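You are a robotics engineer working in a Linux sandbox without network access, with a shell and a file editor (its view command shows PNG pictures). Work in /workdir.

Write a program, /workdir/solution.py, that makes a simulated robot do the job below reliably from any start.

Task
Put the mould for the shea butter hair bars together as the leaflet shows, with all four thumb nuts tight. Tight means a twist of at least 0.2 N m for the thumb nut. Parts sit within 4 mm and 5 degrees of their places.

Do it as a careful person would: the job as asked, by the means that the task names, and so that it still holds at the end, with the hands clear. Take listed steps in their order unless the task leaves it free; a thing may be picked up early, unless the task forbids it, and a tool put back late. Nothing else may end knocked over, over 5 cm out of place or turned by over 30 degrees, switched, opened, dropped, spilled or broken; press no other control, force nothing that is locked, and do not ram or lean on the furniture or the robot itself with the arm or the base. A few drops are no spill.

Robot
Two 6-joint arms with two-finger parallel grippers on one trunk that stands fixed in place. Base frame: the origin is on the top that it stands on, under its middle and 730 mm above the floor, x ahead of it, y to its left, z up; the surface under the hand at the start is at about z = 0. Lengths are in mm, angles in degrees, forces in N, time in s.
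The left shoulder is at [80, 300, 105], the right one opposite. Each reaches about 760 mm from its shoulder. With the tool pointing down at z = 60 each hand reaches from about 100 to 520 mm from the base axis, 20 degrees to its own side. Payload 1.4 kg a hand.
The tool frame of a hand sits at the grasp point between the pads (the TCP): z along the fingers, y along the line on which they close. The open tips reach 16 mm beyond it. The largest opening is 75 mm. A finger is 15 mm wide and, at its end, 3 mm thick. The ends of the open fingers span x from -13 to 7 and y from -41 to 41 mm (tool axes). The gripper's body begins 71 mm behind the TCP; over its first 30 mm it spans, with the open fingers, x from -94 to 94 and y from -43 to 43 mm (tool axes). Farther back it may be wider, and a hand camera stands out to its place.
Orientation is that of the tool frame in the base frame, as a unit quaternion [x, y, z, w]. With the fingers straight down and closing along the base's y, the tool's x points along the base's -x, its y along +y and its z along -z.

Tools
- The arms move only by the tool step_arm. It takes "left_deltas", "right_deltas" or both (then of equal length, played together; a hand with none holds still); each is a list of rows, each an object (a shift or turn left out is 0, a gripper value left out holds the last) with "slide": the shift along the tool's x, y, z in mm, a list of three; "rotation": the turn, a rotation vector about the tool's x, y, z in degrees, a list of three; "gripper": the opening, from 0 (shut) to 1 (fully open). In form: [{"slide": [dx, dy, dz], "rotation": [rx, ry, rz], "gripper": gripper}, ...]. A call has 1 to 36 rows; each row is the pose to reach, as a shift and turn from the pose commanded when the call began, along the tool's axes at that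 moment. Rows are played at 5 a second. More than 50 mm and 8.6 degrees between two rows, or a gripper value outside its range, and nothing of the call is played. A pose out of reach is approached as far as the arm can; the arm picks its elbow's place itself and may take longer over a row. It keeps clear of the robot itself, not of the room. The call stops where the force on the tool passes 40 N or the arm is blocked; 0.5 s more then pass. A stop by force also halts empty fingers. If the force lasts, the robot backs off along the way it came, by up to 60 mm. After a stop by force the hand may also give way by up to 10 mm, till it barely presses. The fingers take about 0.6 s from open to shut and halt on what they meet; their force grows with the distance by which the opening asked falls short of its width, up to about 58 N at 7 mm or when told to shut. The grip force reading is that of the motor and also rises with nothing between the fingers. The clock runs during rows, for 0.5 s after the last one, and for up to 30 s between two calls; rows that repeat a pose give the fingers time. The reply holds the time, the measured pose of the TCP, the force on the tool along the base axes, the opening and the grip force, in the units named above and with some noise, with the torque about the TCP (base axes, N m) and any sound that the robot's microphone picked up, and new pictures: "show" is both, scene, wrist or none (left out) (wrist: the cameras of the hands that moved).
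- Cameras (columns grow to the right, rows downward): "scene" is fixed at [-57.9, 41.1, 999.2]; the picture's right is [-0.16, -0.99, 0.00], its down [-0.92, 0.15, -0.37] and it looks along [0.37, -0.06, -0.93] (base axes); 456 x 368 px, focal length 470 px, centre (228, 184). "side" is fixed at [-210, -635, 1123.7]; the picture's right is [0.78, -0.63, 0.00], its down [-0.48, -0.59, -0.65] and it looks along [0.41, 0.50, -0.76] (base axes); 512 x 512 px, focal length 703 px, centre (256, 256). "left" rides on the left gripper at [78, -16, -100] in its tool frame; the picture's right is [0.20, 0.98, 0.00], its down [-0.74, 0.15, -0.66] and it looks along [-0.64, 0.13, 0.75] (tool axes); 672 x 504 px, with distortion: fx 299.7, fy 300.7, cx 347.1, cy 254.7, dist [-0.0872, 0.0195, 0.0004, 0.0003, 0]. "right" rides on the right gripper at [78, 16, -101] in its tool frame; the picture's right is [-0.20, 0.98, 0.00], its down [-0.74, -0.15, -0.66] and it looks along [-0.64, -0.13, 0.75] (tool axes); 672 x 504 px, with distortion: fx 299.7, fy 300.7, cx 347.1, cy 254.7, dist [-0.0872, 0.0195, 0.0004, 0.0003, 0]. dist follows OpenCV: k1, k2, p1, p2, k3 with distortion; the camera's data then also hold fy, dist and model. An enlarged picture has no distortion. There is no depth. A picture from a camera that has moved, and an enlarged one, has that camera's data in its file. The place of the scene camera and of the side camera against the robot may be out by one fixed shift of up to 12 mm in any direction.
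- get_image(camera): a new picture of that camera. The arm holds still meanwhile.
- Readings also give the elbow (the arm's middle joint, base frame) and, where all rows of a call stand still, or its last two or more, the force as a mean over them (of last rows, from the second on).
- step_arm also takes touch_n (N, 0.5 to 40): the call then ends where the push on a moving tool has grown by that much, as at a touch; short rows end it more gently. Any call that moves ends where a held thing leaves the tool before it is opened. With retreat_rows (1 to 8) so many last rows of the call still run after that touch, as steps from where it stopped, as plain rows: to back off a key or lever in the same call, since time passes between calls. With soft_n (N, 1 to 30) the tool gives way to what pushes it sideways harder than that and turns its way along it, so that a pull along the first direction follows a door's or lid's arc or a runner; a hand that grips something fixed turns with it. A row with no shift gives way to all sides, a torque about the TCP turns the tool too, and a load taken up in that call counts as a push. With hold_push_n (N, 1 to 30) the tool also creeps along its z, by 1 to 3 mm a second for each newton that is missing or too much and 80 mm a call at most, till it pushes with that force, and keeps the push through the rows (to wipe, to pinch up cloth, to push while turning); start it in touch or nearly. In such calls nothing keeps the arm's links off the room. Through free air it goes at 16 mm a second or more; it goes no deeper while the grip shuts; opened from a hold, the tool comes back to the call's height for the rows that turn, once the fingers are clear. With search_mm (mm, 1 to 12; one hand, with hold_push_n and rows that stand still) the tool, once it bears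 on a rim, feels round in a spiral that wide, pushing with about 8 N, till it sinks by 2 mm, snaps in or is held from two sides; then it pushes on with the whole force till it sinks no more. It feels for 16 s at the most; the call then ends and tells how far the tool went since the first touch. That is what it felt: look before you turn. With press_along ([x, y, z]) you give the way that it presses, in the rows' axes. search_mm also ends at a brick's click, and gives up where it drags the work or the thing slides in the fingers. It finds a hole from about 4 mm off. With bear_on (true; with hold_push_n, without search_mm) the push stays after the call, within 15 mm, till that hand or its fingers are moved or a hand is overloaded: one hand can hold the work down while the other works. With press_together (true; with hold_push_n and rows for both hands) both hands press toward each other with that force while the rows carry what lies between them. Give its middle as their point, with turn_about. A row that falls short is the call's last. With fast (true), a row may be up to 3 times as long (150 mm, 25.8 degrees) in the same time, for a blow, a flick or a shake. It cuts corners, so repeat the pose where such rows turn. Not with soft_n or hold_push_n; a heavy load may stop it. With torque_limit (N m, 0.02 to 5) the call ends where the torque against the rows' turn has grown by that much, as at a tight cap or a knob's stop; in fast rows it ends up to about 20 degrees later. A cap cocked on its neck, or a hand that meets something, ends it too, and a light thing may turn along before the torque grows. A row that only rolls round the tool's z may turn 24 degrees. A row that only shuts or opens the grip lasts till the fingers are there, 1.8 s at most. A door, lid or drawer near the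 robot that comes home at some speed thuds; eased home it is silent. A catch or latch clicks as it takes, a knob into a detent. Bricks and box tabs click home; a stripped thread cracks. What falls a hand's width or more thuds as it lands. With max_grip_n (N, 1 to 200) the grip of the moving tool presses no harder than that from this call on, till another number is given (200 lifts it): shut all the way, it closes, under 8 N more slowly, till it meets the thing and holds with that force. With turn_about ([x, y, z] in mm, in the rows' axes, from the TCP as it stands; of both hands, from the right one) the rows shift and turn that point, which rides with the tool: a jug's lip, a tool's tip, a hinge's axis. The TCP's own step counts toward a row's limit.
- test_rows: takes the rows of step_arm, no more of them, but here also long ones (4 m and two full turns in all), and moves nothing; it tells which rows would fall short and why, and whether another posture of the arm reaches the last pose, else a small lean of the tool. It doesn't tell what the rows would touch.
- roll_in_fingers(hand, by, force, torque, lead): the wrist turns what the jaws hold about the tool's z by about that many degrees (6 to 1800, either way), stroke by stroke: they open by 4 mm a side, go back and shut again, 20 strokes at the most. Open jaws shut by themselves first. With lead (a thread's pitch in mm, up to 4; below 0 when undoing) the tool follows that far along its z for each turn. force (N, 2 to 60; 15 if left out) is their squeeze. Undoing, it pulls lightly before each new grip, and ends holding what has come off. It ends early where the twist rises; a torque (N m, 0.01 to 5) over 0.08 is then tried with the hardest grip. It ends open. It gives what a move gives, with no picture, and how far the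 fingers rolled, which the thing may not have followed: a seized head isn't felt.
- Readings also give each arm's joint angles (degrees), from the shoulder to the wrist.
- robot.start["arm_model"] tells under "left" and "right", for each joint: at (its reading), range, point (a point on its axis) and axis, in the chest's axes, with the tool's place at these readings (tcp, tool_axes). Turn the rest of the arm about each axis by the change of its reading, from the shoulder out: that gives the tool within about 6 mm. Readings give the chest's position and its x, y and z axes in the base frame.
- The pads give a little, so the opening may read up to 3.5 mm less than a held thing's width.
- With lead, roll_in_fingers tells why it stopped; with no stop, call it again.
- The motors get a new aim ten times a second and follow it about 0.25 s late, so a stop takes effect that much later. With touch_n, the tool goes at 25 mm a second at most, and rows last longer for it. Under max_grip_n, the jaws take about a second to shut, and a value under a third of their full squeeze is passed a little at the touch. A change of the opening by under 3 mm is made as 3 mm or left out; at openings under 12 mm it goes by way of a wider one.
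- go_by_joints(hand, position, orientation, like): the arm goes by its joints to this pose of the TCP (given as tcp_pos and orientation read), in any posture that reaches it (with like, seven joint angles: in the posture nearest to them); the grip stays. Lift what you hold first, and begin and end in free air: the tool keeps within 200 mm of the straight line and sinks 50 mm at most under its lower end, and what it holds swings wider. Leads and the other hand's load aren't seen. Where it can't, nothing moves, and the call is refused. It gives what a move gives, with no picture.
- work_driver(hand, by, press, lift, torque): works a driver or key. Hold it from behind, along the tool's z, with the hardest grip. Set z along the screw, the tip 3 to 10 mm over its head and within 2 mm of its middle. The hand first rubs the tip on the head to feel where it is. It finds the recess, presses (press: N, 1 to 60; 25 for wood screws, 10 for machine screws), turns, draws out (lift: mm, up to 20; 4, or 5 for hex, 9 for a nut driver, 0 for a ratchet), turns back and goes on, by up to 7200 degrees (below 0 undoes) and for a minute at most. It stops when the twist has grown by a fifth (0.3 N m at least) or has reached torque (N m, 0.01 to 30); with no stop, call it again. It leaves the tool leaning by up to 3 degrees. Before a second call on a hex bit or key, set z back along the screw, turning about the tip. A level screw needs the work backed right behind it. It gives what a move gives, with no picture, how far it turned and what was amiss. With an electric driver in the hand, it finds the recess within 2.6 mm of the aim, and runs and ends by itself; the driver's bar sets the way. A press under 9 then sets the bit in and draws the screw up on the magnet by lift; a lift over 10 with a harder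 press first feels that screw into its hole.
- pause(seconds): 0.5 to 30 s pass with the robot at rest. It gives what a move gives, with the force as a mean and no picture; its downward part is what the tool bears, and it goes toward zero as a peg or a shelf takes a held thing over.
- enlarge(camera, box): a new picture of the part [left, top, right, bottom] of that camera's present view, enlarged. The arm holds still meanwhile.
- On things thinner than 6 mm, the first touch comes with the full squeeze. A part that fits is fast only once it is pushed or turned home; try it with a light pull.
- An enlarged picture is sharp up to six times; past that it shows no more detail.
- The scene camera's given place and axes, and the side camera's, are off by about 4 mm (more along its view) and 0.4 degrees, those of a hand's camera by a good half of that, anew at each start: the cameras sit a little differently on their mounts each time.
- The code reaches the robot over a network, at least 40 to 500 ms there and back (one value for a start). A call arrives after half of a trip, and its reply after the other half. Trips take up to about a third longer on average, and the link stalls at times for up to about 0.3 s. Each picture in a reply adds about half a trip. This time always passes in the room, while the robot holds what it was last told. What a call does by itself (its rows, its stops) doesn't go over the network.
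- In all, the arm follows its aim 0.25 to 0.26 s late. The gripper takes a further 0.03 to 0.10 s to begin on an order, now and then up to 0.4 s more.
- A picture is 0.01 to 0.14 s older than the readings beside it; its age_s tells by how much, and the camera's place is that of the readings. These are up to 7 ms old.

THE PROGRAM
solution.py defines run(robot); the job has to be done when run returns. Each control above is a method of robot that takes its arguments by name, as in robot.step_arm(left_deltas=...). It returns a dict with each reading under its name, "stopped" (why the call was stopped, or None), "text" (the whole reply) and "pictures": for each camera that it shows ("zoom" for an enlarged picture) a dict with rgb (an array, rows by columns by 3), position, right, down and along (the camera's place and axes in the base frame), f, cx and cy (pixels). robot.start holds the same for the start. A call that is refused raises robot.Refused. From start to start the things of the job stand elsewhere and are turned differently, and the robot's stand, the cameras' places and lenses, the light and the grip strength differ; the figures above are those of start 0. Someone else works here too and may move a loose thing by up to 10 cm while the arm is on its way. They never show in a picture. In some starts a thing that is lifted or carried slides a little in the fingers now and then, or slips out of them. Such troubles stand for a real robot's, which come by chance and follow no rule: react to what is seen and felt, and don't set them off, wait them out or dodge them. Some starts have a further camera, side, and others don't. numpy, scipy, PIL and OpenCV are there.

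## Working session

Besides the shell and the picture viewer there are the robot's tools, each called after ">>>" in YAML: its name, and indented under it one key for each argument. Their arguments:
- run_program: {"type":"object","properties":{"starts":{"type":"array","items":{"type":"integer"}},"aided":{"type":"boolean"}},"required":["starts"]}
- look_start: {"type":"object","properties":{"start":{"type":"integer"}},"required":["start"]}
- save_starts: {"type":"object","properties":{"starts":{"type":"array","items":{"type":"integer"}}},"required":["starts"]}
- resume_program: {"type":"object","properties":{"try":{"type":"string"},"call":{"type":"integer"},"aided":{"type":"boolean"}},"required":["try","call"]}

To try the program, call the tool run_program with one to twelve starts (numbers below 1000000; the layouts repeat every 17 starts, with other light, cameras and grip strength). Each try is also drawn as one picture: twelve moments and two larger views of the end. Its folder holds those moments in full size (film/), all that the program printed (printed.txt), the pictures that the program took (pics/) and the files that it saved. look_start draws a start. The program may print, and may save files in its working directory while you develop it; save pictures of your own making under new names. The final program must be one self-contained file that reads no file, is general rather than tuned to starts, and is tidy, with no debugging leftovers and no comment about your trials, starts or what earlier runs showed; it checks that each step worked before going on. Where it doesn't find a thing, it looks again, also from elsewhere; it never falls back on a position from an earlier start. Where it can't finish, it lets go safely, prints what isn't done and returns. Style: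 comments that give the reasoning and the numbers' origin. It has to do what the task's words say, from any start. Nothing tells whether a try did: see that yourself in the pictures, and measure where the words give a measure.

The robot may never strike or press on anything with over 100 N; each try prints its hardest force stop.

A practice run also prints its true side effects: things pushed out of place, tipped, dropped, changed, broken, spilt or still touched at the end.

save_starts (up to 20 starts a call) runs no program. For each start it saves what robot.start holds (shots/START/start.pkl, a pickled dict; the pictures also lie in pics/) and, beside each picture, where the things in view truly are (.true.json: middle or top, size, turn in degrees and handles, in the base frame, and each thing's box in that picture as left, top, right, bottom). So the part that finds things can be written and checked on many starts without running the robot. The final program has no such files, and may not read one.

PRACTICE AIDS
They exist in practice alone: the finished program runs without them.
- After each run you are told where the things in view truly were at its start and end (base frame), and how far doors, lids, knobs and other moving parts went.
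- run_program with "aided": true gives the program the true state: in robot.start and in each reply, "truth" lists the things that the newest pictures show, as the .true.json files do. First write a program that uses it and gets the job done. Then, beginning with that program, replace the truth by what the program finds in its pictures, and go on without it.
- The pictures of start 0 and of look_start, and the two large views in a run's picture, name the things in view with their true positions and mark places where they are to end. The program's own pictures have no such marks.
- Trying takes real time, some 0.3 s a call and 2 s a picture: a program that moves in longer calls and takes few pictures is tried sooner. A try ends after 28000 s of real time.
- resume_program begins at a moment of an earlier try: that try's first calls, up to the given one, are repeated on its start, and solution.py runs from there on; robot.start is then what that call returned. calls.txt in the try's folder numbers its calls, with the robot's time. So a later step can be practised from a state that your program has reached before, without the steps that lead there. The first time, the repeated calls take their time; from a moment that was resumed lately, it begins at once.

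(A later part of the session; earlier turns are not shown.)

```bash
cd /workdir && cat src/h_survey.py src/j_run.py
```

```text
# ----------------------------------------------------------------------------------------------
# The bench: the things on it, and looking for them.
# ----------------------------------------------------------------------------------------------
TABLE = (-120, -800), (760, 950)                  # the corners of all that the arms could reach
BACK = (380, -800), (760, 950)                    # an easel cannot stand nearer, among the arms and the work
IN_RACK = [0.8, 0.4, 0.2, 1.2, 0.2, 0.4]          # a part's play in its slot
# Bearing and radius of the hands while the fixed cameras look. Behind the robot they hide least; what they do
# hide shows in one of the other stances.
STANCES = [(140, 400), (95, 240), (30, 200)]
# Points that span the room over the base in which the parts go in.
WORK_ROOM = np.array(list(itertools.product((-120, 0, 120), (-75, 0, 75), (0, 130))))


class Bench:
    def __init__(self, robot):
        self.robot, self.world = robot, World()
        self.arms = [Arm(robot, self.world, name) for name in ("left", "right")]
        self.cameras = {name: Frame(self.world, None, camera_pose(picture), [8, 8, 10, 0.45, 0.45, 0.45])
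                        for name, picture in robot.start["pictures"].items() if name in ("scene", "side")}
        self.leaflets = [Thing(self.world, "leaflet") for _ in range(2)]    # another job's leaflet stands beside ours
        self.block, self.base = Thing(self.world, "block"), Thing(self.world, "base")
        self.parts = [Thing(self.world, kind) for kind, _ in RACK]
        for part, (_, slot) in zip(self.parts, RACK):
            part.put(self.block, slot, IN_RACK)
        self.parts += [Thing(self.world, kind) for kind in ["wall"] * 2 + ["bar"] * 2 + ["nut"] * 4]
        self.overview, self.watched = None, None
        self.lost = {}     # the last pose of each part that has fallen or been moved, until it is found again
        self.empty = []    # points round which a hand's camera has looked for it in vain

    def riders(self, thing):
        return [part for part in self.parts if part.parent is thing]

    def free_places(self, kind):
        taken_places = [part.local[:2, 3] for part in self.riders(self.base) if part.kind == kind]
        return [P for P in STEPS[kind] if all(np.linalg.norm(P[:2, 3] - there) > 15 for there in taken_places)]

    def missing(self):
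        return [t for t in [self.block, self.base] + self.parts if not t.known and t.parent is None]

    def rise(self, arm):
        """Lifts a hand, with what it holds, to the height for carrying."""
        arm.regain()
        room = Room(arm)
        if room.clearance(arm.q, arm.opening)[2] < CARRY_HEIGHT - 12:
            arm.go(room.column(arm.tool.pose(), arm.opening))

    def travel(self, arm, goal, opening=None):
        self.rise(arm)
        arm.go(Room(arm).way(goal, max(arm.opening, opening or 0)), opening=opening)

    def other(self, arm):
        return self.arms[arm is self.arms[0]]

    def withdraw(self, arm, goal):
        """Sends an arm to wait in this posture, with its fingers nearly shut. Returns whether it had to move."""
        away = np.abs(goal - arm.q).max() > 8
        if away:
            self.travel(arm, goal, 14)
        return away

    def lookout(self, arm):
        """A posture from which a hand's camera overlooks the mould while the other arm works there. The working
        hand's own camera sees too little of the base, past the part that it holds, to judge how far off it is."""
        room, middle, lens = Room(arm, planning=True), self.base.middle(), arm.first_view

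        def costs(q):
            cameras, balls = arm.tool_at(q) @ arm.camera.local, arm.balls(q, 0)[0]
            seen = apply(inverse(cameras), apply(self.base.pose(), WORK_ROOM))
            # The shut fingers stand in the picture like a roof, with its ridge 60 px above the middle.
            across, down = np.moveaxis(lens.project(seen) - lens.centre, -1, 0)
            unseen = np.max([abs(across) - 295, abs(down) - 225, np.minimum(down + 75, 175) - abs(across)], (0, 2))
            rays, links = middle - cameras[:, :3, 3], balls[:, -LINK_BALLS:] - cameras[:, None, :3, 3]
            far = np.linalg.norm(rays, axis=1)
            in_sight = np.einsum("nij,nj->ni", links, rays / far[:, None]) > 0.85 * np.linalg.norm(links, axis=2)
            things, own, height = room.clearance(q, 0)
            to_mould, to_other = [np.linalg.norm(balls[..., :2] - point, axis=2).min(1)
                                  for point in (middle[:2], self.other(arm).kinematics.base)]
            faults = (np.maximum(unseen, 0) / 60 + in_sight.any(1) + ramp(things, 70, 0) * 3 + ramp(own, 30, 0)
                      + ramp(height, 150, 0) * 6 + ramp(arm.leeway(q), 8, 0) + ramp(to_mould, 300, 0) ** 2 * 6
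                      + ramp(to_other, 570, 300) ** 2 * 3 + ramp(-rays[:, 2] / far, 0.45, 0) ** 2 * 4)
            return 10 * faults + (far / 500) ** 2 + (((q - arm.aside(30)) / 200) ** 2).sum(1)

        tries, spread = arm.aside(30)[None], np.array([45, 20, 20, 30, 40, 70])
        for count in (1500, 1500, 1000, 600, 400):
            tries = np.repeat(tries, count // len(tries), 0)
            tries = arm.within_range(tries + spread * self.world.random.normal(size=tries.shape))
            tries, spread = tries[np.argsort(costs(tries))[:20]], spread / 2
        return tries[0]

    def choose_posts(self):
        """Chooses where each arm waits, anew if the mould has been moved."""
        if self.watched is None or max(gap(self.watched, self.base.pose())) > 25:
            self.watched = self.base.pose()
            for arm in self.arms:
                arm.post = self.lookout(arm)

    def park(self):
        """The first move, made before anything is known: up and inward, which is away from all that stands here."""
        for arm in self.arms:
            arm.regain()
            arm.go([np.r_[arm.drawn_in(arm.q[0] * arm.kinematics.signs[0])[:5], arm.q[5]], arm.aside(STANCES[0][0])])

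    def find_missing(self, view, low, high):
        for thing in self.missing():
            if thing in self.lost:
                self.find_lost(view, thing, low, high)
            else:
                find(self.world, view, thing, self.riders(thing), low, high)
        TRACE("view", self, view, "find")  # DBG

    def survey(self):
        """Looks for all that is not known: with the fixed cameras first, then with each hand's all round its arm."""
        for stance in STANCES:
            for arm in self.arms:
                self.withdraw(arm, arm.aside(*stance))
            for name, camera in self.cameras.items():
                view = whole_view(self.robot, name, camera)
                if self.overview is None:
                    self.overview = view
                    for leaflet in self.leaflets:
                        find(self.world, view, leaflet, [], *BACK, LEAFLET_SLOPE)
                        leaflet.known &= leaflet.pose()[0, 2] < -0.7    # a leaflet faces the robot
                else:
                    measure(self.world, view, self.world.present())
                self.find_missing(view, *TABLE)
                if not self.missing():
                    return
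        for arm, other in (self.arms, self.arms[::-1]):
            self.withdraw(other, other.aside())
            for bearing in math.copysign(1, arm.kinematics.base[1]) * np.arange(-60, 101, 40):
                turned = flat_pose(*arm.kinematics.base, 0, bearing)
                self.travel(arm, arm.posture(turned @ pose((210, 0, 160), (0, 178, 0))))
                view, middle = self.look(arm), apply(turned, (320, 0, 0))[:2]
                self.find_missing(view, middle - 240, middle + 240)
                if not self.missing():
                    return
        raise Hopeless("not found: " + ", ".join(NAMES[t.kind] for t in self.missing()))

    def look_at_load(self, arm, view):
        """If what a hand holds has slid in the fingers, takes that in."""
        world, part = self.world, arm.held
        saved, before = world.save(), part.local
        part.loosen([6, 0, 6, 0, 6, 0], parents_axes=True)
        measure(world, view, [part])
        distance, angle = gap(before, part.local)
        TRACE("say", f"in hand {distance:.1f} mm {angle:.1f} deg, match {part.match:.2f}")  # DBG
        if not part.agrees() or (distance < 2 and angle < (5 if part.kind == "nut" else 2)):    # within the noise
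            world.restore(saved)
        part.loosen([0.3, 0.02, 0.3, 0.02, 0.3, 0.02], parents_axes=True)

    def look(self, arm):
        """Measures all that a hand's camera shows."""
        view = arm.view()
        if arm.held:
            self.look_at_load(arm, view)
        measure(self.world, view, [t for t in self.world.present() if t.kind != "leaflet"])
        TRACE("view", self, view, arm.name)  # DBG
        return view

    def sight(self, arm, thing, surely_in_view=True):
        """Measures a thing with a hand's camera. If it does not show there or close by, it has to be looked for;
        the base or the block within the 100 mm that someone may have moved it, and half its length."""
        view = self.look(arm)
        if most_agree(thing.family()) or not (surely_in_view or thing.in_view()):
            return
        loose = thing.parent or thing
        loose.shove(8, 5)
        measure(self.world, view, loose.family())
        TRACE("view", self, view, "again")  # DBG
        if most_agree(thing.family()):
            return
        if loose in self.parts or most_agree(loose.family()):
            self.lose(thing)
            raise Trouble(f"the {NAMES[thing.kind]} is not where it was")
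        middle = loose.middle()[:2]
        find(self.world, view, loose, self.riders(loose), middle - 150, middle + 150)
        TRACE("view", self, view, "refind")  # DBG
        raise Trouble(f"the {NAMES[loose.kind]} is not where it was")

    def check(self, arm, part):
        """Measures the mould and a part on or over it with the cameras of both hands. Returns whether one picture
        shows both where they are thought to be: only that proves how they stand to each other."""
        watcher, mould = self.other(arm), [t for t in self.base.family() if t is not part]
        own = arm.view()
        if arm.held:
            self.look_at_load(arm, own)
        watched = watcher.view(apply(self.base.pose(), WORK_ROOM))
        watcher.tool.loosen([2, 2, 2, 0.4, 0.4, 0.4])
        saved = self.world.save()
        for doubt in (0, 1):
            arm.tool.loosen(doubt * np.array([8, 8, 8, 1.5, 1.5, 1.5]))
            self.base.shove(4 * doubt, 2 * doubt)
            seen = []
            for view in (watched, own):
                measure(self.world, view, mould + [part])
                TRACE("view", self, view, "own" if view is own else "watch")  # DBG
                seen.append((most_agree(mould), part.agrees()))
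            if (True, True) in seen:
                return True
            self.world.restore(saved)
        if not seen[0][0]:
            self.sight(watcher, self.base)
        return False

    def lose(self, part):
        """Gives up what was known of a part's place, so that it is looked for."""
        part.put(None, part.pose())
        part.known, self.lost[part] = False, part.pose()

    def level_under(self, point):
        return max([0] + [bed.shape.size[2] for bed in (self.block, self.base)
                          if (np.abs(apply(inverse(bed.pose()), point)[:2]) < bed.shape.size[:2] / 2).all()])

    def find_lost(self, view, part, low, high):
        """Searches a picture for a part that may have fallen: in the block's slots, in its places on the base,
        and standing, leaning or lying on the table or on either of those two, which are about 15 mm high."""
        kind, swept, known, part.known = part.kind, [], part.known, False
        for level, roll in itertools.product((0, 15), (0, 45, 90)):
            for score, T in sweep(self.world, view, kind, shifted(at_rest(kind, roll), level * UP), low, high):
                under = self.level_under(apply(T, part.shape.middle))
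                if abs(under - level) < 3:
                    swept.append((score, shifted(T, (under - apply(T, part.shape.corners)[:, 2].min()) * UP)))
        slots = [slot for other, slot in RACK if part.shape.size[1] < SHAPES[other].size[1] + 1]
        homes = [self.block.pose() @ slot for slot in slots] + [self.base.pose() @ P for P in self.free_places(kind)]
        beneath = [self.block, self.base] + [t for t in self.riders(self.base) if t.kind != kind]

        def possible(T):
            return ((T[:2, 3] > low).all() and (T[:2, 3] < high).all() and not taken(self.world, view, T, part.shape, beneath)
                    and all(np.linalg.norm(T[:2, 3] - point[:2]) > 60 for point in self.empty))

        guesses = [T for _, T in sorted(swept, key=lambda guess: -guess[0]) if possible(T)][:8] + list(filter(possible, homes))
        part.known = known
        return choose(self.world, view, part, [P for T in guesses for P in look_alikes(part, T, self.lost[part][:3, 0])])

    def vantage(self, point, face, sides):
        """An arm and a posture for a steep view of a point of the table: from none of these sides, and not edge-on
        to a face with this normal."""
        # The first of these has the point in the middle of the picture and clear of the fingers.
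        offsets, options = [(50, 0, -150), (50, 100, -170), (50, -100, -170), (150, 0, -170), (60, 0, -240)], []
        for arm, offset in itertools.product(self.arms, offsets):
            tools = shifted(GRASPS["nut"].poses[::2], point) @ pose(offset)
            q, room = arm.posture(tools), Room(arm, planning=True)
            rays = (tools @ arm.camera.local)[:, :3, 3] - point
            rays /= np.linalg.norm(rays, axis=1)[:, None]
            costs = (room.strain(q, FULLY_OPEN) + 6 * ramp(rays[:, 2], 0.9, 0.6) + 5 * ramp(np.abs(rays @ face), 0.35, 0.1)
                     + sum(8 * ramp(rays @ side, 0.7, 1) for side in sides) + 3 * (offset != offsets[0]))
            options += [(costs[i] + CARRY_HEIGHT - min(CARRY_HEIGHT, room.clearance(q[i], FULLY_OPEN)[2]), arm, q[i], rays[i])
                        for i, in cheapest(costs, 30)]
        if not options:
            raise Hopeless("a part has gone out of reach")
        return min(options, key=lambda option: option[0])[1:]

    def close_in(self, part):
        """Looks round where a lost part is thought to be, until views from two sides agree on how it lies."""
        T, sides, blank = part.pose(), [], 0
        while len(sides) < 6 and blank < 3:
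            point = apply(T, part.shape.middle) * (1, 1, 0)
            arm, q, side = self.vantage(point, UP if part.kind == "nut" else T[:3, 1], sides)
            sides.append(side)
            self.withdraw(self.other(arm), self.other(arm).post)
            self.travel(arm, q, FULLY_OPEN)
            view = self.look(arm)
            if part.known and not part.in_view():
                continue
            kept = self.find_lost(view, part, point[:2] - 170, point[:2] + 170)
            if part.known:
                TRACE("view", self, view, "find")  # DBG
                view = arm.view(apply(part.pose(), hull_points(part.shape)))
                kept &= choose(self.world, view, part, look_alikes(part, part.pose(), self.lost[part][:3, 0]))
                TRACE("view", self, view, "find")  # DBG
            TRACE("say", f"close in {part.kind} known {part.known} kept {kept} at {part.middle()} up {part.pose()[:3, 2].round(2).tolist()} y {part.pose()[:3, 1].round(2).tolist()}")  # DBG
            if kept:
                return True
            T, blank = (part.pose(), blank) if part.known else (T, blank + 1)
        self.empty.append(point)
        part.known = False
        return False

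    def hunt(self, part):
        """Finds a lost part: round where it was last, or else all over the bench."""
        if not self.empty and self.close_in(part):
            return
        self.survey()
        if not self.close_in(part):
            raise Trouble(f"what looked like the {NAMES[part.kind]} from afar is not it")


def run(robot):
    job = Job(robot)
    try:
        job.park()
        job.assemble()
    except (Trouble, Hopeless) as reason:
        print(reason)
        TRACE("say", "HOPELESS", reason)  # DBG
    job.finish()
```

```bash
cd /workdir && sed -n 1,350p src/i_job.py
```

```text
# ----------------------------------------------------------------------------------------------
# The job.
# ----------------------------------------------------------------------------------------------
# The height at which a part meets what guides it, and the turns that leave it the same.
ENTRY = {"wall": STUD_TOP, "end": RIM, "long": RIM, "cross": RIM, "bar": STUD_TOP, "nut": STUD_TOP}
GUIDES = {"end": "wall", "long": "end", "cross": "wall"}
TURNS = {"wall": [0], "end": [0], "long": [0, 180], "cross": [0, 180], "bar": [0, 180], "nut": range(0, 360, 20)}
NUT_OPENING = NUT[0] + 18
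NUT_GRASP = GRASPS["nut"].poses[GRASPS["nut"].final][0]
HOVER = 7.0                # a move ends up to 3 mm low
# The cost of putting a part down and taking it again; the thinner it is, the less surely it stands by itself.
SECOND_GRASP = {"wall": 6, "end": 14, "long": 40, "cross": 40, "bar": 6, "nut": 6}
# The studs and grooves take a part that is up to 1.4 mm off. Where it does not go in, these aims are tried in turn.
AIMS = [(0, 0), (0, 0), (0, 1.2), (0, -1.2), (1.4, 0), (-1.4, 0)]


def turned(kind, place):
    """All poses of a part that fill this place."""
    return np.array([place @ flat_pose(0, 0, 0, yaw) for yaw in TURNS[kind]])


class Job(Bench):
    def __init__(self, robot):
        super().__init__(robot)
        self.errand = None     # the place that the part in hand is to go to
        self.on_stud = None    # the place of a held nut that has been turned on its stud, until a pull has tested it
        self.turning = None    # the arm and the nut, while that is on its thread but not yet tight
        self.put_down = []     # the parts that have been put on the table, each time anew
        self.shunned = {}      # extra costs of the grasps, by part and arm

    def seat(self, kind, place):
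        """Where a part ends. One that goes into grooves is lined up with them, as their walls have play."""
        guides = [part for part in self.riders(self.base) if part.kind == GUIDES.get(kind)]
        if guides:
            notches = np.vstack([apply(inverse(place) @ guide.local, guide.shape.notches) for guide in guides])
            first, last = sorted(notches[np.abs(notches[:, 1]) < 10], key=lambda notch: notch[0])
            middle, way = (first + last) / 2, last - first
            place = place @ flat_pose(middle[0], middle[1], 0, math.degrees(math.atan2(way[1], way[0])))
        return self.base.pose() @ place

    def put_costs(self, arm, kind, place):
        """For each grasp, the cost of putting a part in this place with it."""
        grasps, loose = GRASPS[kind], [part for part in self.parts if part.kind == kind and part.parent is None]
        tools, costs = (self.base.pose() @ turned(kind, place))[:, None] @ grasps.poses[grasps.final], np.full(len(grasps.poses), np.inf)
        costs[grasps.final] = Room(arm, loose, False, True).costs(grasps.width, tools, ENTRY[kind] + HOVER - place[2, 3]).min(0)
        if kind == "nut":    # the wrist rolls by 240 degrees at most; shorter strokes make slow work
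            stroke = 2 * len(self.strokes(Room(arm, loose + self.base.family(), False, True), place, NUT_GRASP)[0])
            costs += ((240 - stroke) / 50) ** 2 if stroke >= 50 else np.inf
        return costs

    def take_costs(self, arm, part):
        grasps = grasps_for(part)
        costs = Room(arm, [part], planning=True).costs(grasps.width, part.pose() @ grasps.poses, grasps.rises)
        return costs + grasps.costs + self.shunned.get((part, arm, grasps), 0)

    def plan(self, parts):
        """Which of these like parts to take next, the arm and grasp for it, and its place; or else a spot on the table
        from where it can be taken better. All are weighed together, so that the last one fits too."""
        kind = parts[0].kind
        places, grasps = self.free_places(kind), GRASPS[kind]
        # Costs by part or place, by arm and by grasp.
        take = np.array([[self.take_costs(arm, part) for arm in self.arms] for part in parts])
        put = np.array([[self.put_costs(arm, kind, place) for arm in self.arms] for place in places])
        direct = take[:, None] + put
        again = SECOND_GRASP[kind] * 4.0 ** np.array([self.put_down.count(part) for part in parts])
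        twice = (take + again[:, None, None])[:, None] + (put + grasps.costs).min((1, 2))[:, None, None]
        least = np.minimum(direct, twice).min((2, 3)).clip(0, 999)
        order = min(itertools.permutations(range(len(places)), len(parts)), key=lambda o: least[range(len(o)), o].sum())
        i, j = min(enumerate(order), key=lambda pair: least[pair])
        part, costs, spots = parts[i], np.array([direct[i, j], twice[i, j]]), None
        for margin in (6, 0):
            for way, a, g in cheapest(costs, 60):
                arm, spot = self.arms[a], None
                if not self.within_reach(arm, part, g, margin):
                    continue
                if way:
                    spots, onward = self.spots(part, put[j]) if spots is None else (spots, onward)
                    there = onward + Room(arm, [part], planning=True).costs(grasps.width, spots @ grasps.poses[g], 20)
                    if not np.isfinite(there).any():
                        continue
                    spot = spots[np.argmin(there)]
                TRACE("say", f"plan {kind} {arm.name} cost {costs[way, a, g]:.1f} spot {way} margin {margin} grasp {grasps.poses[g][:3, 3]} {grasps.poses[g][:3, 2]}")  # DBG
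                return part, arm, g, places[j], spot
        raise Hemmed(part)

    def within_reach(self, arm, part, g, margin):
        """Near the arm's own foot, asks the robot whether it would go to this grasp and margin mm further in."""
        grasps, room = grasps_for(part), Room(arm, [part], planning=True)
        T = part.pose() @ grasps.poses[g]
        inward = (*arm.kinematics.base, T[2, 3]) - T[:3, 3]
        if np.linalg.norm(inward) > 220:
            return True
        self.withdraw(self.other(arm), self.other(arm).post)
        opening, near = room.opening_for(grasps.width, T), shifted(T, grasps.rises[g] * UP)
        low = arm.posture(np.array([near, T, shifted(T, margin * unit(inward)), shifted(near, margin * unit(inward))]))
        return arm.allowed([*room.column(near, opening)[::-1], *low], opening)

    def spots(self, part, put):
        """Poses for a part on the table, 30 mm from all known things and where the first picture shows it bare,
        and the cost of going on from each, given that of placing it with each arm and grasp."""
        grid = itertools.product(range(130, 460, 30), self.base.middle()[1] + np.arange(-420, 421, 30), range(0, 360, 20))
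        poses = np.array([flat_pose(x, y, 0, yaw) for x, y, yaw in grid])
        poses = poses[self.world.random.permutation(len(poses))[:2000]]
        footprints = apply(poses, np.unique(hull_points(part.shape) * (1, 1, 0), axis=0))
        seen = apply(inverse(self.overview.camera.pose()), footprints)
        edges, shrink = self.overview.maps([], 8)
        busy = look_up((edges.max(0)[None], shrink), 0, self.overview.project(seen)).max(1)
        bare = self.overview.shows(seen, 10).all(1) & (busy < 0.15)
        poses = poses[bare & (Room(self.arms[0], [part], planning=True).distances(footprints).min(1) > 30)][:150]
        grasps, onward = GRASPS[part.kind], np.full(len(poses), np.inf)
        for arm, costs in zip(self.arms, put + grasps.costs):
            for g in np.argsort(costs)[:10]:
                take = Room(arm, [part], loaded=False, planning=True).costs(grasps.width, poses @ grasps.poses[g], grasps.rises[g])
                onward = np.minimum(onward, take + costs[g])
        return poses, onward

    def steer(self, arm, point, shift, yaw):
        """Shifts a point that rides with the hand a little, level, and turns it. The wrist's joints do it finest."""
        J = jacobian(arm.links, point)[[0, 1, 5], 3:] * np.c_[[1, 1, 2]]
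        arm.nudge(np.r_[0, 0, 0, np.linalg.solve(J.T @ J + 0.02 * np.eye(3), J.T @ (*shift[:2], 2 * yaw))])

    def descend(self, arm, T, opening):
        """From the height for carrying straight down to a tool pose."""
        above = [q for q in Room(arm).column(T, opening) if arm.tool_at(q)[2, 3] < arm.tool.pose()[2, 3] - 10]
        goal = arm.posture(T)
        if arm.leeway(goal) < 0.5:
            raise Trouble(f"out of the {arm.name} arm's reach")
        arm.go([*above[::-1], goal], 20)

    def pick(self, arm, part, g):
        grasps, name = grasps_for(part), NAMES[part.kind]
        grasp = grasps.poses[g]
        near = shifted(grasp, grasps.rises[g] * grasps.up)
        opening = Room(arm, [part]).opening_for(grasps.width, part.pose() @ (near if grasps.flat else grasp))
        slack = (opening - grasps.width) / 2
        self.travel(arm, Room(arm).column(part.pose() @ near, opening)[-1], opening)
        self.sight(arm, part, surely_in_view=False)
        for _ in range(4):
            self.descend(arm, part.pose() @ near, opening)
            self.sight(arm, part)
            miss = inverse(part.pose() @ near) @ arm.tool.pose()
            TRACE("say", f"near {miss[:3, 3]} {turn_of(miss)}")  # DBG
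            if abs(miss[1, 3]) < max(slack - 1.5, 2) and np.linalg.norm(miss[:3, 3]) < 6:
                break
        arm.straight(part.pose() @ grasp, 8, free=not grasps.flat)
        for _ in range(3):
            self.sight(arm, part)
            goal, tool = part.pose() @ grasp, arm.tool.pose()
            miss, turn = goal[:3, 3] - tool[:3, 3], turn_of(goal @ inverse(tool))
            TRACE("say", f"at grasp {miss} {turn}")  # DBG
            if miss[2] < -5:
                raise Trouble(f"the fingers did not get down beside the {name}")
            if abs(miss @ tool[:3, 1]) < 1.3 and np.linalg.norm(miss[:2]) < 2.5 and abs(turn[2]) < 1.5:
                break
            self.steer(arm, tool[:3, 3], miss, turn[2])
        if grasps.flat:    # 3 mm past the touch, so that the soft wrist sets both fingertips down
            arm.straight(shifted(part.pose() @ grasp, -4.5 * UP), 3, free=False)
        self.seize(arm, part, grasps, g)
        self.draw_out(arm, 16)

    def seize(self, arm, part, grasps, g):
        """Shuts the fingers on a part; on the edges of a flat one with 20 N, which will not buckle it."""
        local, opening, grasp = inverse(arm.tool.pose()) @ part.pose(), arm.opening, grasps.poses[g]
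        arm.grip(0, 20 if grasps.flat else 200)
        arm.least = max(0.8, grasps.width - 4)    # the pads give by up to 3.5
        if not arm.least < arm.opening < grasps.width + 2:
            width = arm.opening
            arm.grip(opening)
            raise Trouble(f"the fingers shut to {width:.1f} mm on the {NAMES[part.kind]}")
        if part.parent is self.block:
            self.block.shove(1, 0.5)
        # The jaws have squared the part and brought it to their middle.
        across, middle = local[:3, :3] @ grasp[:3, 1], apply(local, grasp[:3, 3])
        part.put(arm.tool, pose(middle * (1, 0, 1), np.degrees(np.cross(across, (0, 1, 0)))) @ shifted(local, -middle))
        part.loosen([0.7, 0.25, 0.7, 0.25, 0.7, 0.25], parents_axes=True)
        arm.held = part

    def draw_out(self, arm, least):
        """Lifts a held part straight up by at least so much, and out of the mould's studs and grooves if it is in them."""
        part = arm.held
        inside = (np.abs(apply(inverse(self.base.pose()), part.middle())[:2]) < np.array(PLATE[:2]) / 2).all()
        rise = max(least, inside * (ENTRY[part.kind] + HOVER - self.height_of(part)))
        if rise > 3:
            arm.straight(shifted(arm.tool.pose(), rise * UP), 6, free=False)

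    def bring(self, arm, poses, rise):
        """Carries the held part to above the best of these poses, and returns that one's number."""
        self.rise(arm)
        tools = np.array(poses) @ inverse(arm.held.local)
        costs = Room(arm, loaded=False).costs(arm.held.shape.size[1], tools, rise).clip(0, 99) - arm.leeway(arm.posture(tools)) / 100
        best = int(np.argmin(costs))
        entry = shifted(poses[best], (rise - HOVER) * UP) @ inverse(arm.held.local)
        self.travel(arm, Room(arm).column(entry, arm.opening)[-1])
        return best

    def let_go(self, arm):
        """Opens the fingers and lifts them clear of the part."""
        part, arm.held = arm.held, None
        arm.grip(Room(arm, [part]).opening_for(part.shape.size[1], arm.tool.pose()))
        arm.go(Room(arm).column(arm.tool.pose(), arm.opening)[:2], 10, free=False)

    def set_down(self, arm, spot):
        part = arm.held
        self.bring(arm, [spot], 20)
        self.look(arm)
        self.descend(arm, shifted(spot, 12 * UP) @ inverse(part.local), arm.opening)
        self.look(arm)
        arm.straight(shifted(spot, -1.5 * UP) @ inverse(part.local), 5, free=False)
        part.lie(flat_pose(*part.pose()[:2, 3], 0, yaw_of(part.pose())), 2, 2)
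        self.put_down.append(part)
        self.let_go(arm)
        self.sight(arm, part)

    def check_held(self, arm):
        if not self.check(arm, arm.held):
            raise Trouble(f"the {arm.held.kind} does not show over the mould")

    def shoulder(self, arm, q, T):
        """The turn of the joints by which the shoulder alone lifts a part by 1 mm, and the shift that goes with it.
        With the other joints stuck in their friction, that is the straightest short move the arm can make."""
        shift = jacobian(arm.chain(q), T[:3, 3])[:3, 1]
        return np.eye(6)[1] / shift[2], shift / shift[2]

    def line_up(self, arm, place, aim):
        """Brings the held part to where the shoulder alone will lower it into its guides."""
        part, half = arm.held, arm.held.shape.size[0] / 2
        for _ in range(7):
            goal = shifted(self.seat(part.kind, place), (ENTRY[part.kind] - place[2, 3]) * UP) @ pose((*aim, 0))
            T, q = part.pose(), arm.posture(goal @ inverse(part.local))
            height = T[2, 3] - goal[2, 3]
            lift, shift = self.shoulder(arm, arm.q, T)
            landing = arm.tool_at(arm.q - height * lift) @ part.local
            miss, turn = goal[:3, 3] - landing[:3, 3], turn_of(goal @ inverse(landing))
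            yaw = 0 if part.kind == "nut" else turn[2]
            worst = np.linalg.norm(miss[:2]) + half * abs(math.radians(yaw))
            TRACE("say", f"line up {miss} {turn} height {height:.1f} worst {worst:.2f} leeway {arm.leeway(q):.1f}")  # DBG
            if worst > 5 or not 2.5 < height < 12 or np.linalg.norm(turn[:2]) > 2:
                if arm.leeway(q) < -1:
                    raise Trouble(f"the {part.kind} cannot be held straight over its place")
                arm.go([q + HOVER * self.shoulder(arm, q, goal)[0]], 12)
            elif worst > 0.9:
                self.steer(arm, T[:3, 3], miss, yaw)
            else:
                return
            self.check_held(arm)

    def height_of(self, part):
        """Of the highest point of a part's underside over the base."""
        T = inverse(self.base.pose()) @ part.pose()
        return T[2, 3] + abs(T[2, 0]) * part.shape.size[0] / 2

    def insert(self, arm, place):
        part, kind = arm.held, arm.held.kind
        options = turned(kind, place)
        if kind == "nut":
            options = self.arc(arm, part, shifted(place, (STUD_TOP - place[2, 3]) * UP), inverse(part.local))[0][4:5]
            options[:, 2, 3] = place[2, 3]
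        place = options[self.bring(arm, self.base.pose() @ options, ENTRY[kind] - place[2, 3] + HOVER)]
        self.check_held(arm)
        for aim in AIMS:
            self.line_up(arm, place, aim)
            lift = self.shoulder(arm, arm.q, part.pose())[0]
            arm.go([arm.q - (self.height_of(part) - ENTRY[kind] + 8) * lift], 4, free=False)
            self.base.shove(0.3, 0.15)
            self.check_held(arm)
            TRACE("say", f"dipped {self.height_of(part) - ENTRY[kind]:.1f} {(inverse(self.seat(kind, place)) @ part.pose())[:3, 3]}")  # DBG
            if kind == "nut":
                if self.catch_thread(arm, place):
                    return self.screw(arm, part, firm=False)
            elif self.height_of(part) < ENTRY[kind] - 2.8:    # one that has met the rim is seen within 1 mm of it
                return self.lower(arm, place)
            else:
                arm.go([arm.q + HOVER * lift], 5, free=False)
            self.check_held(arm)
        raise Trouble(f"the {kind} does not go in")

    def lower(self, arm, place):
        """Lowers a part that is in its guides to its seat, lets go of it and checks that it sits there."""
        part, kind = arm.held, arm.held.kind
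        for press in (1, 3, 6):
            arm.straight(shifted(self.seat(kind, place), -press * UP) @ inverse(part.local), 7, free=False)
            self.base.shove(1, 0.5)
            self.check_held(arm)
            TRACE("say", f"lowered {(inverse(self.seat(kind, place)) @ part.pose())[:3, 3]} {self.height_of(part) - place[2, 3]:.1f}")  # DBG
            if self.height_of(part) < place[2, 3] + 2.5:
                break
        held_at = inverse(self.base.pose()) @ part.pose()
        seated = inverse(self.base.pose()) @ self.seat(kind, place)
        part.put(self.base, seated, [0.7, 0.6, 2, 0.7, 1, 0.4])
        self.let_go(arm)
        self.base.shove(1, 0.5)
        for local, spread in ((seated, [0.7, 0.6, 2, 0.7, 1, 0.4]), (held_at, [3, 3, 5, 3, 4, 2]), (held_at, [10] * 6)):
            part.put(self.base, local, spread)
            part.known = self.check(arm, part)
            if part.known:
                break
        miss = inverse(place) @ part.local
        TRACE("say", f"placed {miss[:3, 3]} {turn_of(miss)} match {part.match:.2f}")  # DBG
        distance, angle = gap(seated, part.local)
        if not part.known or distance > 3 or angle > 4:
            self.lose(part)
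            raise Trouble(f"the {kind} does not sit in its place")
        part.put(self.base, place @ flat_pose(*miss[:2, 3], 0, yaw_of(miss)), [0.4, 0.3, 0.1, 0.3, 0.05, 0.2])

    def strokes(self, room, at, grasp):
        """The longest clockwise turn that a hand with this grasp can give a nut at this pose on the base: the
        nut's poses, 2 degrees apart, and the arm's postures."""
        poses = np.array([at @ flat_pose(0, 0, 0, -yaw) for yaw in range(0, 720, 2)])
        q = room.arm.posture(self.base.pose() @ poses @ grasp)
        fit = room.arm.leeway(q) > 4
        fit[fit] = room.strain(q[fit], NUT_OPENING) < 12
        run = max(np.split(np.arange(len(fit)), np.flatnonzero(~fit)), key=len)[1:]
        return poses[run], q[run]

    def arc(self, arm, nut, at, grasp):
        """That turn as things stand, and the number of the posture in it that the arm is nearest to."""
        poses, q = self.strokes(Room(arm, [nut, *self.base.family()]), at, grasp)
        if len(q) < 20:
            raise Trouble(f"the {arm.name} hand has no room to turn the nut")
        return poses, q, int(np.argmin(np.abs(q[:, 5] - arm.q[5])))

    def catch_thread(self, arm, place):
        """Turns the held nut while pressing it on the stud, then pulls at it lightly. Returns whether it stays."""
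        nut = arm.held
        _, q, here = self.arc(arm, nut, shifted(place, (STUD_TOP - 7 - place[2, 3]) * UP), inverse(nut.local))
        self.on_stud = place
        arm.follow([*q[here + 1::3], q[-1]], free=False)
        self.base.shove(1, 0.5)
        self.check(arm, nut)
        TRACE("say", f"turned {(inverse(self.base.pose() @ place) @ nut.pose())[:3, 3]} lag {q[-1] - arm.q}")  # DBG
        if self.stays(arm):
            return True
        arm.follow(q[::-4] + (7 + HOVER) * self.shoulder(arm, arm.q, nut.pose())[0])
        return False

    def stays(self, arm):
        """Pulls lightly at a held nut that may be on its thread, and returns whether it is."""
        nut = arm.held
        arm.go([arm.q + HOVER * self.shoulder(arm, arm.q, nut.pose())[0]], 5, free=False)
        self.check(arm, nut)
        height = self.height_of(nut)
        TRACE("say", f"pulled {(inverse(self.base.pose() @ self.on_stud) @ nut.pose())[:3, 3]}")  # DBG
        if height < STUD_TOP + 0.5:
            arm.held, self.turning = None, (arm, nut)
            nut.put(self.base, shifted(self.on_stud, (height - self.on_stud[2, 3]) * UP), [0.2, 0.2, 1, 0.3, 0.3, 0])
        self.on_stud = None
        return arm.held is None
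```

```bash
cd /workdir && sed -n 351,700p src/i_job.py
```

```text
    def wind_back(self, arm, nut):
        """Opens the fingers and takes them back round a nut, 3 mm higher so that the tips clear the clamp bar.
        Returns how many degrees the next stroke has."""
        arm.grip(NUT_OPENING, relax=True)
        arm.regain()
        _, q, here = self.arc(arm, nut, nut.local, NUT_GRASP)
        back = q[here::-1] + 3 * self.shoulder(arm, arm.q, nut.pose())[0]
        arm.follow([back[0], *back[3:-5:8], *back[-5::2], q[0], q[0]], fast=True)
        self.base.shove(1, 0.5)
        nut.loosen([0, 0, 0.5, 0, 0, 0])
        if not self.check(arm, nut):
            raise Trouble("the nut does not show on its stud")
        TRACE("say", f"wound back arc {2 * len(q)} nut {nut.local[2, 3] - RIM - BAR[2]:.1f} hand {(inverse(arm.tool.pose()) @ nut.pose())[:3, 3]} base {self.base.middle()} {yaw_of(self.base.pose()):.1f}")  # DBG
        return 2 * len(q)

    def spin(self, arm, nut):
        """One quick stroke. The call ends at 0.22 N m, though up to 20 degrees late; a grip of 40 N slips at
        about 0.55 N m and so spares the thread. Returns whether the nut resisted."""
        arm.grip(0, 40)
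        _, q, here = self.arc(arm, nut, shifted(nut.local, -0.5 * UP), NUT_GRASP)
        path = np.array([*q[here + 1:here + 4:2], *q[here + 7:-5:6], *q[-5::2]])
        aims = arm.aims_for(path, np.sign(np.diff(path, axis=0, prepend=q[here:here + 1])))
        try:
            for half in np.array_split(aims, 2):    # a row's turn has to be under half a turn to tell its sense
                arm.play(half, fast=True, torque_limit=0.22)
                TRACE("say", f"spin lag {arm.aim - arm.reading} M {arm.reply[arm.name + '_moment']} width {arm.opening}")  # DBG
                if arm.reply[arm.name + "_moment"][2] > 0.25:    # a free nut and the wrist's friction read under 0.15
                    return True
        except Stopped:
            if arm.opening < NUT[0] - 6:
                raise
            return True
        return False

    def tighten(self, arm, nut):
        """Twists with the hardest grip, 2 degrees at a time, and returns whether the nut has taken its torque."""
        arm.grip(0)
        _, q, here = self.arc(arm, nut, nut.local, NUT_GRASP)
        path, twists = q[here:here + 21] - q[here] + arm.q, []
        for before, goal in zip(path, path[1:]):
            senses = np.sign(goal - before) * (np.abs(goal - before) > 0.1)
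            arm.play([arm.aims_for(goal, senses)] * 3)
            twists.append(arm.reply[arm.name + "_moment"][2])
            TRACE("say", f"twist {twists[-1]} lag {arm.aim - arm.reading} F {arm.reply[arm.name + '_contact_force']} M {arm.reply[arm.name + '_moment']} width {arm.opening} {arm.reply[arm.name + '_finger_force']}")  # DBG
            if twists[-1] > 0.55 or np.sum(np.array(twists) > 0.38) >= 5:
                return True
        return False

    def screw(self, arm, nut, firm):
        """Runs a nut that the fingers are at down its stud, stroke by stroke, and tightens it."""
        turn = 0
        while turn < 4300:    # twice the six turns that take a nut from the stud's tip to its seat
            turn += self.wind_back(arm, nut)
            if not firm:
                firm = self.spin(arm, nut)
            elif self.tighten(arm, nut):
                break
            else:
                firm = False
        else:
            raise Trouble("the nut does not get tight")
        arm.grip(NUT_OPENING, relax=True)
        arm.go(Room(arm).column(arm.tool.pose(), arm.opening)[:2], 10, free=False)
        self.base.shove(1, 0.5)
        nut.loosen([0, 0, 0.5, 0, 0, 0])
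        seen = self.check(arm, nut)
        TRACE("say", f"nut done {nut.local[2, 3] - RIM - BAR[2]:.1f}")  # DBG
        if not seen or nut.local[2, 3] > RIM + BAR[2] + 2:
            raise Trouble("the nut is stiff, but not down on the clamp bar")
        self.turning = None

    def go_on_screwing(self, arm, nut):
        """Comes back from above to a nut that is on its thread."""
        def above():
            return shifted(self.base.pose() @ self.arc(arm, nut, nut.local, NUT_GRASP)[0][0] @ NUT_GRASP, 20 * UP)

        self.withdraw(self.other(arm), self.other(arm).post)
        self.travel(arm, Room(arm).column(above(), NUT_OPENING)[-1], NUT_OPENING)
        self.base.shove(3, 2)
        nut.loosen([0, 0, 2, 0, 0, 0])
        seen = self.check(arm, nut)
        self.descend(arm, above(), NUT_OPENING)
        if not (self.check(arm, nut) or seen):
            self.turning = None
            self.lose(nut)
            raise Trouble("the nut is not on its stud")
        self.screw(arm, nut, firm=True)

    def fetch_overturned(self, part):
        """Picks up a part that is not upright, if possible with the hand that need not put it in its place."""
        onward = [min(self.put_costs(arm, part.kind, place).min() for place in self.free_places(part.kind)) for arm in self.arms]
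        costs = np.array([self.take_costs(arm, part) + min(cost, 15) for arm, cost in zip(self.arms, onward[::-1])])
        for a, g in cheapest(costs, 40):
            arm, grasps = self.arms[a], grasps_for(part)
            if (room_for_two(inverse(grasps.poses[g]), grasps.width, GRASPS[part.kind]).max() > HAND_GAP
                    and self.within_reach(arm, part, g, 4)):
                TRACE("say", f"fetch {part.kind} {arm.name} cost {costs[a, g]:.1f} grasp {grasps.poses[g][:3, 3]} {grasps.poses[g][:3, 2]}")  # DBG
                return self.fetch(arm, part, g)
        raise Hemmed(part)

    def make_room(self, part):
        """Picks up the nearest loose part within the fingers' room of this one, to be laid aside."""
        def apart(other):
            return cdist(*[apply(each.pose(), hull_points(each.shape)) for each in (part, other)]).min()

        loose = [other for other in self.parts if other is not part and other.parent is not self.base]
        for other in sorted([other for other in loose if apart(other) < 40 and grasps_for(other).upright], key=apart):
            for a, g in cheapest(np.array([self.take_costs(arm, other) for arm in self.arms]), 10):
                if self.within_reach(self.arms[a], other, g, 4):
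                    TRACE("say", f"make room: {other.kind} {apart(other):.0f} mm from the {part.kind}")  # DBG
                    return self.fetch(self.arms[a], other, g)
        raise Trouble(f"no hand can take the {NAMES[part.kind]} to its place")

    def fetch(self, arm, part, g):
        """Picks up a part that is not to go straight to its place."""
        self.errand = None
        self.withdraw(self.other(arm), self.other(arm).post)
        with self.shunning(part, arm, grasps_for(part), g):
            self.pick(arm, part, g)

    def meeting(self, giver, taker, costs):
        """A pose in the air for the giver's part, and the taker's grasp there, given the costs of its grasps."""
        part, random = giver.held, self.world.random
        grasps, back = GRASPS[part.kind].poses, pose((0, 0, -STAND_OFF))
        rooms = Room(giver, [taker]), Room(taker, [giver, part])

        def weigh(poses, g):
            tools = poses @ inverse(part.local), poses @ grasps[g]
            q = [arm.posture(np.array([T, T @ back])) for arm, T in zip((giver, taker), tools)]
            fit = np.flatnonzero(np.minimum(giver.leeway(q[0]), taker.leeway(q[1])).min(0) > 8)[:400]
            sums, balls = costs[g[fit]], []
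            for room, postures in zip(rooms, q):
                postures = postures[:, fit]
                things, own, height = np.min(room.clearance(postures, 60), 1)
                sums = (sums + 20 * (ramp(things, 50, 10) + ramp(own, 30, 0) + ramp(height, CARRY_HEIGHT + 10, 60))
                        + (((postures[0] - room.arm.aside(-40)) / (60, 60, 60, 90, 50, 120)) ** 2).sum(1))
                balls.append(room.arm.balls(postures[0], 60))
            for (some, radii), (others, _) in (balls, balls[::-1]):    # each arm against the other's links
                apart = np.linalg.norm(some[:, :, None] - others[:, None, -LINK_BALLS:], axis=-1).min(2) - radii - 48
                sums = sums + 20 * ramp(apart.min(1), 50, 0)
            order = np.argsort(sums)[:20]
            return poses[fit[order]], g[fit[order]], sums[order]

        poses = giver.tool_at(giver.within_range(random.normal(giver.aside(-40), (20, 20, 20, 50, 40, 80), (20000, 6)))) @ part.local
        poses[:, :3, 3] = random.normal((320, 0, 240), (60, 80, 50), (len(poses), 3))
        poses, g, sums = weigh(poses, random.choice(cheapest(costs, 60)[:, 0], len(poses)))
        TRACE("say", f"meeting first {sums}")  # DBG
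        for spread in (20, 20, 12, 6) * (len(poses) > 0):
            shakes = [pose(*random.normal(0, (1.5 * spread, spread / 1.5), (3, 2)).T) for _ in range(20 * len(poses))]
            poses, g, sums = weigh(np.vstack([poses, np.repeat(poses, 20, 0) @ shakes]), np.r_[g, np.repeat(g, 20)])
        if not len(poses) or sums[0] - costs[g[0]] > 20:
            raise Trouble("the hands have no room to meet")
        TRACE("say", f"meeting cost {sums[0]:.1f} of which grasp {costs[g[0]]:.1f} at {poses[0][:3, 3]} up {poses[0][:3, 2].round(2).tolist()} grasp {grasps[g[0]][:3, 3]} {grasps[g[0]][:3, 2]}")  # DBG
        return poses[0], g[0]

    def back_off(self, arm, opening):
        arm.regain()
        arm.grip(opening)
        arm.straight(arm.tool.pose() @ pose((0, 0, -STAND_OFF)), free=False)

    def hand_over(self, giver):
        """Turns a part the right way up by passing it to the other hand, which takes it by its top."""
        part, taker = giver.held, self.other(giver)
        grasps, places = GRASPS[part.kind], self.free_places(part.kind)
        self.withdraw(taker, taker.post)
        self.rise(giver)
        self.look(giver)
        put, gaps = np.array([self.put_costs(taker, part.kind, P) for P in places]), room_for_two(part.local, giver.opening, grasps)
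        costs = put.min(0).clip(0, 12) + grasps.costs + self.shunned.get((part, taker, grasps), 0) + 8 * ramp(gaps, 20, 0) ** 2
        if gaps.max() < HAND_GAP - 3:
            raise Trouble(f"the other hand has no room on the {NAMES[part.kind]}")
        T, g = self.meeting(giver, taker, np.where(gaps >= min(HAND_GAP, gaps.max()), costs, np.inf))
        self.travel(giver, giver.posture(T @ inverse(part.local)))
        self.look(giver)
        opening = grasps.width + SPARE
        self.travel(taker, taker.posture(part.pose() @ grasps.poses[g] @ pose((0, 0, -STAND_OFF))), opening)
        giver.tool.loosen([4, 4, 4, 1, 1, 1])    # no picture has yet shown the arms' errors in postures like these
        with self.shunning(part, taker, grasps, g):
            try:
                self.reach_across(taker, part, grasps.poses[g])
                self.seize(taker, part, grasps, g)
            except Trouble:
                self.back_off(taker, opening)
                raise
        giver.held = None
        self.errand = places[np.argmin(put[:, g])] if np.isfinite(put[:, g]).any() else None
        self.back_off(giver, giver.opening + SPARE)

    def reach_across(self, arm, part, grasp):
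        """Brings the fingers along their length to a part in the other hand, looking again at each stage."""
        for back in (STAND_OFF, 65, 35, 0):
            for _ in range(4):
                part.loosen([0.5] * 6)
                measure(self.world, view := arm.view(), [part])
                TRACE("view", self, view, "own")  # DBG
                if not part.agrees() and (part.in_view() or back < STAND_OFF):
                    raise Trouble(f"the {NAMES[part.kind]} does not show in the other hand")
                goal = part.pose() @ grasp @ pose((0, 0, -back))
                distance, angle = gap(goal, arm.tool.pose())
                TRACE("say", f"reach across {back} off {(inverse(goal) @ arm.tool.pose())[:3, 3]} {angle:.1f} match {part.match:.2f}")  # DBG
                if distance < 2 + back / 15 and angle < 3:
                    break
                arm.straight(goal, 8)

    def recover(self):
        """After a trouble: sees what the hands still hold, and lifts them clear."""
        for arm in self.arms:
            arm.regain()
            if arm.held and self.on_stud is not None and arm.opening > arm.least:
                self.stays(arm)
            part = arm.held
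            if self.turning and self.turning[0] is arm:
                arm.grip(NUT_OPENING, relax=True)
            elif part:
                self.on_stud = None
                self.look(arm)
                if arm.opening < arm.least or not (part.agrees() or self.slid_far(arm)):
                    print(f"the {NAMES[part.kind]} has left the {arm.name} hand")
                    TRACE("say", f"DROPPED {part.kind} at {part.middle()}")  # DBG
                    arm.held = None
                    self.lose(part)
                    arm.grip(min(FULLY_OPEN, arm.opening + SPARE))
                else:
                    self.draw_out(arm, 0)
            self.rise(arm)

    def slid_far(self, arm):
        """Looks for a part that is still between the fingers, but has turned in them or slid along them."""
        part, view = arm.held, arm.view()
        saved, best, best_state, start = self.world.save(), 0, None, part.local
        for turn, slide in itertools.product(range(-60, 61, 15), (0, 8)):
            part.put(arm.tool, pose((0, 0, 8 + slide), (0, turn, 0)) @ shifted(start, -8 * UP))
            part.loosen([6, 0.3, 6, 0.3, 6, 0.3], parents_axes=True)
            measure(self.world, view, [part])
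            if part.agrees() and part.evidence > best:
                best, best_state = part.evidence, self.world.save()
            self.world.restore(saved)
        self.world.restore(best_state or saved)
        return best_state is not None

    @contextlib.contextmanager
    def shunning(self, part, arm, grasps, g):
        """If what is done with a grasp fails, makes that grasp and those much like it dearer."""
        try:
            yield
        except Trouble:
            alike = np.linalg.norm(turn_of(inverse(grasps.poses[g]) @ grasps.poses), axis=1) < 15
            self.shunned[part, arm, grasps] = self.shunned.get((part, arm, grasps), 0) + 3 * alike + 3 * (np.arange(len(alike)) == g)
            raise

    def lay_aside(self, arm):
        """Stands what a hand holds on a bare spot of the table."""
        part = arm.held
        put = np.min([[self.put_costs(each, part.kind, P) for each in self.arms] for P in self.free_places(part.kind)], 0)
        spots, onward = self.spots(part, put)
        costs = onward.clip(0, 99) + Room(arm, loaded=False).costs(arm.opening, spots @ inverse(part.local), 20)
        if not np.isfinite(costs).any():
            raise Trouble(f"there is no room for the {NAMES[part.kind]} on the table")
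        self.set_down(arm, spots[np.argmin(costs)])

    def take_stock(self, part):
        """Counts a part that has been found again as in its place if it is there, or as on its stud."""
        local, kind = inverse(self.base.pose()) @ part.pose(), part.kind
        for place in self.free_places(kind):
            off = local[:3, 3] - place[:3, 3]
            if kind == "nut" and np.linalg.norm(off[:2]) < 3 and off[2] > -3 and local[2, 2] > 0.98:
                self.turning = min(self.arms, key=lambda arm: self.put_costs(arm, kind, place).min()), part
                return part.put(self.base, shifted(place, off[2] * UP), [0.2, 0.2, 2, 0.3, 0.3, 0])
            for P in turned(kind, place):
                if np.all(np.less(gap(P, local), (3.5, 4))):
                    return part.put(self.base, P, [0.7, 0.6, 0.1, 0.3, 0.05, 0.4])

    def step(self, kind):
        """Moves one part on: to its place, to the other hand, or to a spot from where it can be taken better."""
        if self.turning:
            return self.go_on_screwing(*self.turning)
        for arm in self.arms:
            if arm.held and arm.held.local[2, 2] > -0.4:    # the fingers do not come from its top
                return self.hand_over(arm)
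            if arm.held:    # after a trouble or a hand-over: once as it is, then with a fresh grasp
                place, self.errand = self.errand, None
                self.withdraw(self.other(arm), self.other(arm).post)
                return self.lay_aside(arm) if place is None else self.insert(arm, place)
        for part in list(self.lost):
            self.hunt(part)
            del self.lost[part], self.empty[:]
            return self.take_stock(part)
        if self.missing():
            self.survey()
        self.choose_posts()
        parts = [part for part in self.parts if part.kind == kind and part.parent is not self.base]
        upright = [part for part in parts if grasps_for(part).upright]
        try:
            if not upright:    # one that has fallen over comes last, when its fellows are out of the fingers' way
                return self.fetch_overturned(parts[0])
            part, arm, grasp, place, spot = self.plan(upright)
        except Hemmed as hemmed:
            return self.make_room(*hemmed.args)
        self.errand, watcher = place if spot is None else None, self.other(arm)
        self.withdraw(watcher, watcher.post)
        self.sight(watcher, self.base)
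        with self.shunning(part, arm, GRASPS[kind], grasp):
            self.pick(arm, part, grasp)
            return self.insert(arm, place) if spot is None else self.set_down(arm, spot)

    def undone(self, kind):
        return len(self.free_places(kind)) + (kind == "nut" and self.turning is not None)

    def assemble(self):
        for kind, places in STEPS.items():
            steps, troubled = 2 * len(places) + 14, False    # two grasps for each part, and some more for troubles
            while self.undone(kind):
                TRACE("checkpoint", self, kind)  # DBG
                if not steps:
                    raise Hopeless(f"too many troubles with the {NAMES[kind]}")
                steps -= 1
                try:
                    if troubled:
                        self.recover()
                    troubled = False
                    self.step(kind)
                except (Trouble, ValueError) as trouble:    # a posture out of reach is NaN, which may end in the latter
                    print(f"{trouble}; trying again")
                    TRACE("say", f"TROUBLE {trouble}", "" if isinstance(trouble, Trouble) else traceback.format_exc())  # DBG
                    troubled = True

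    def finish(self):
        """Puts down what a hand still holds, takes both hands away from the work, and tells how the job stands."""
        for arm in self.arms:
            try:
                self.recover()
                if arm.held:
                    self.lay_aside(arm)
                self.withdraw(arm, arm.post)
            except (Trouble, ValueError) as trouble:
                print(trouble)
                if arm.held:
                    with contextlib.suppress(Trouble):
                        arm.grip(FULLY_OPEN / 2)
                    arm.held = None
        left = [f"{self.undone(kind)} x {NAMES[kind]}" for kind in STEPS if self.undone(kind)]
        print("not done: " + ", ".join(left) if left else "the mould is together and its four nuts are tight")
```

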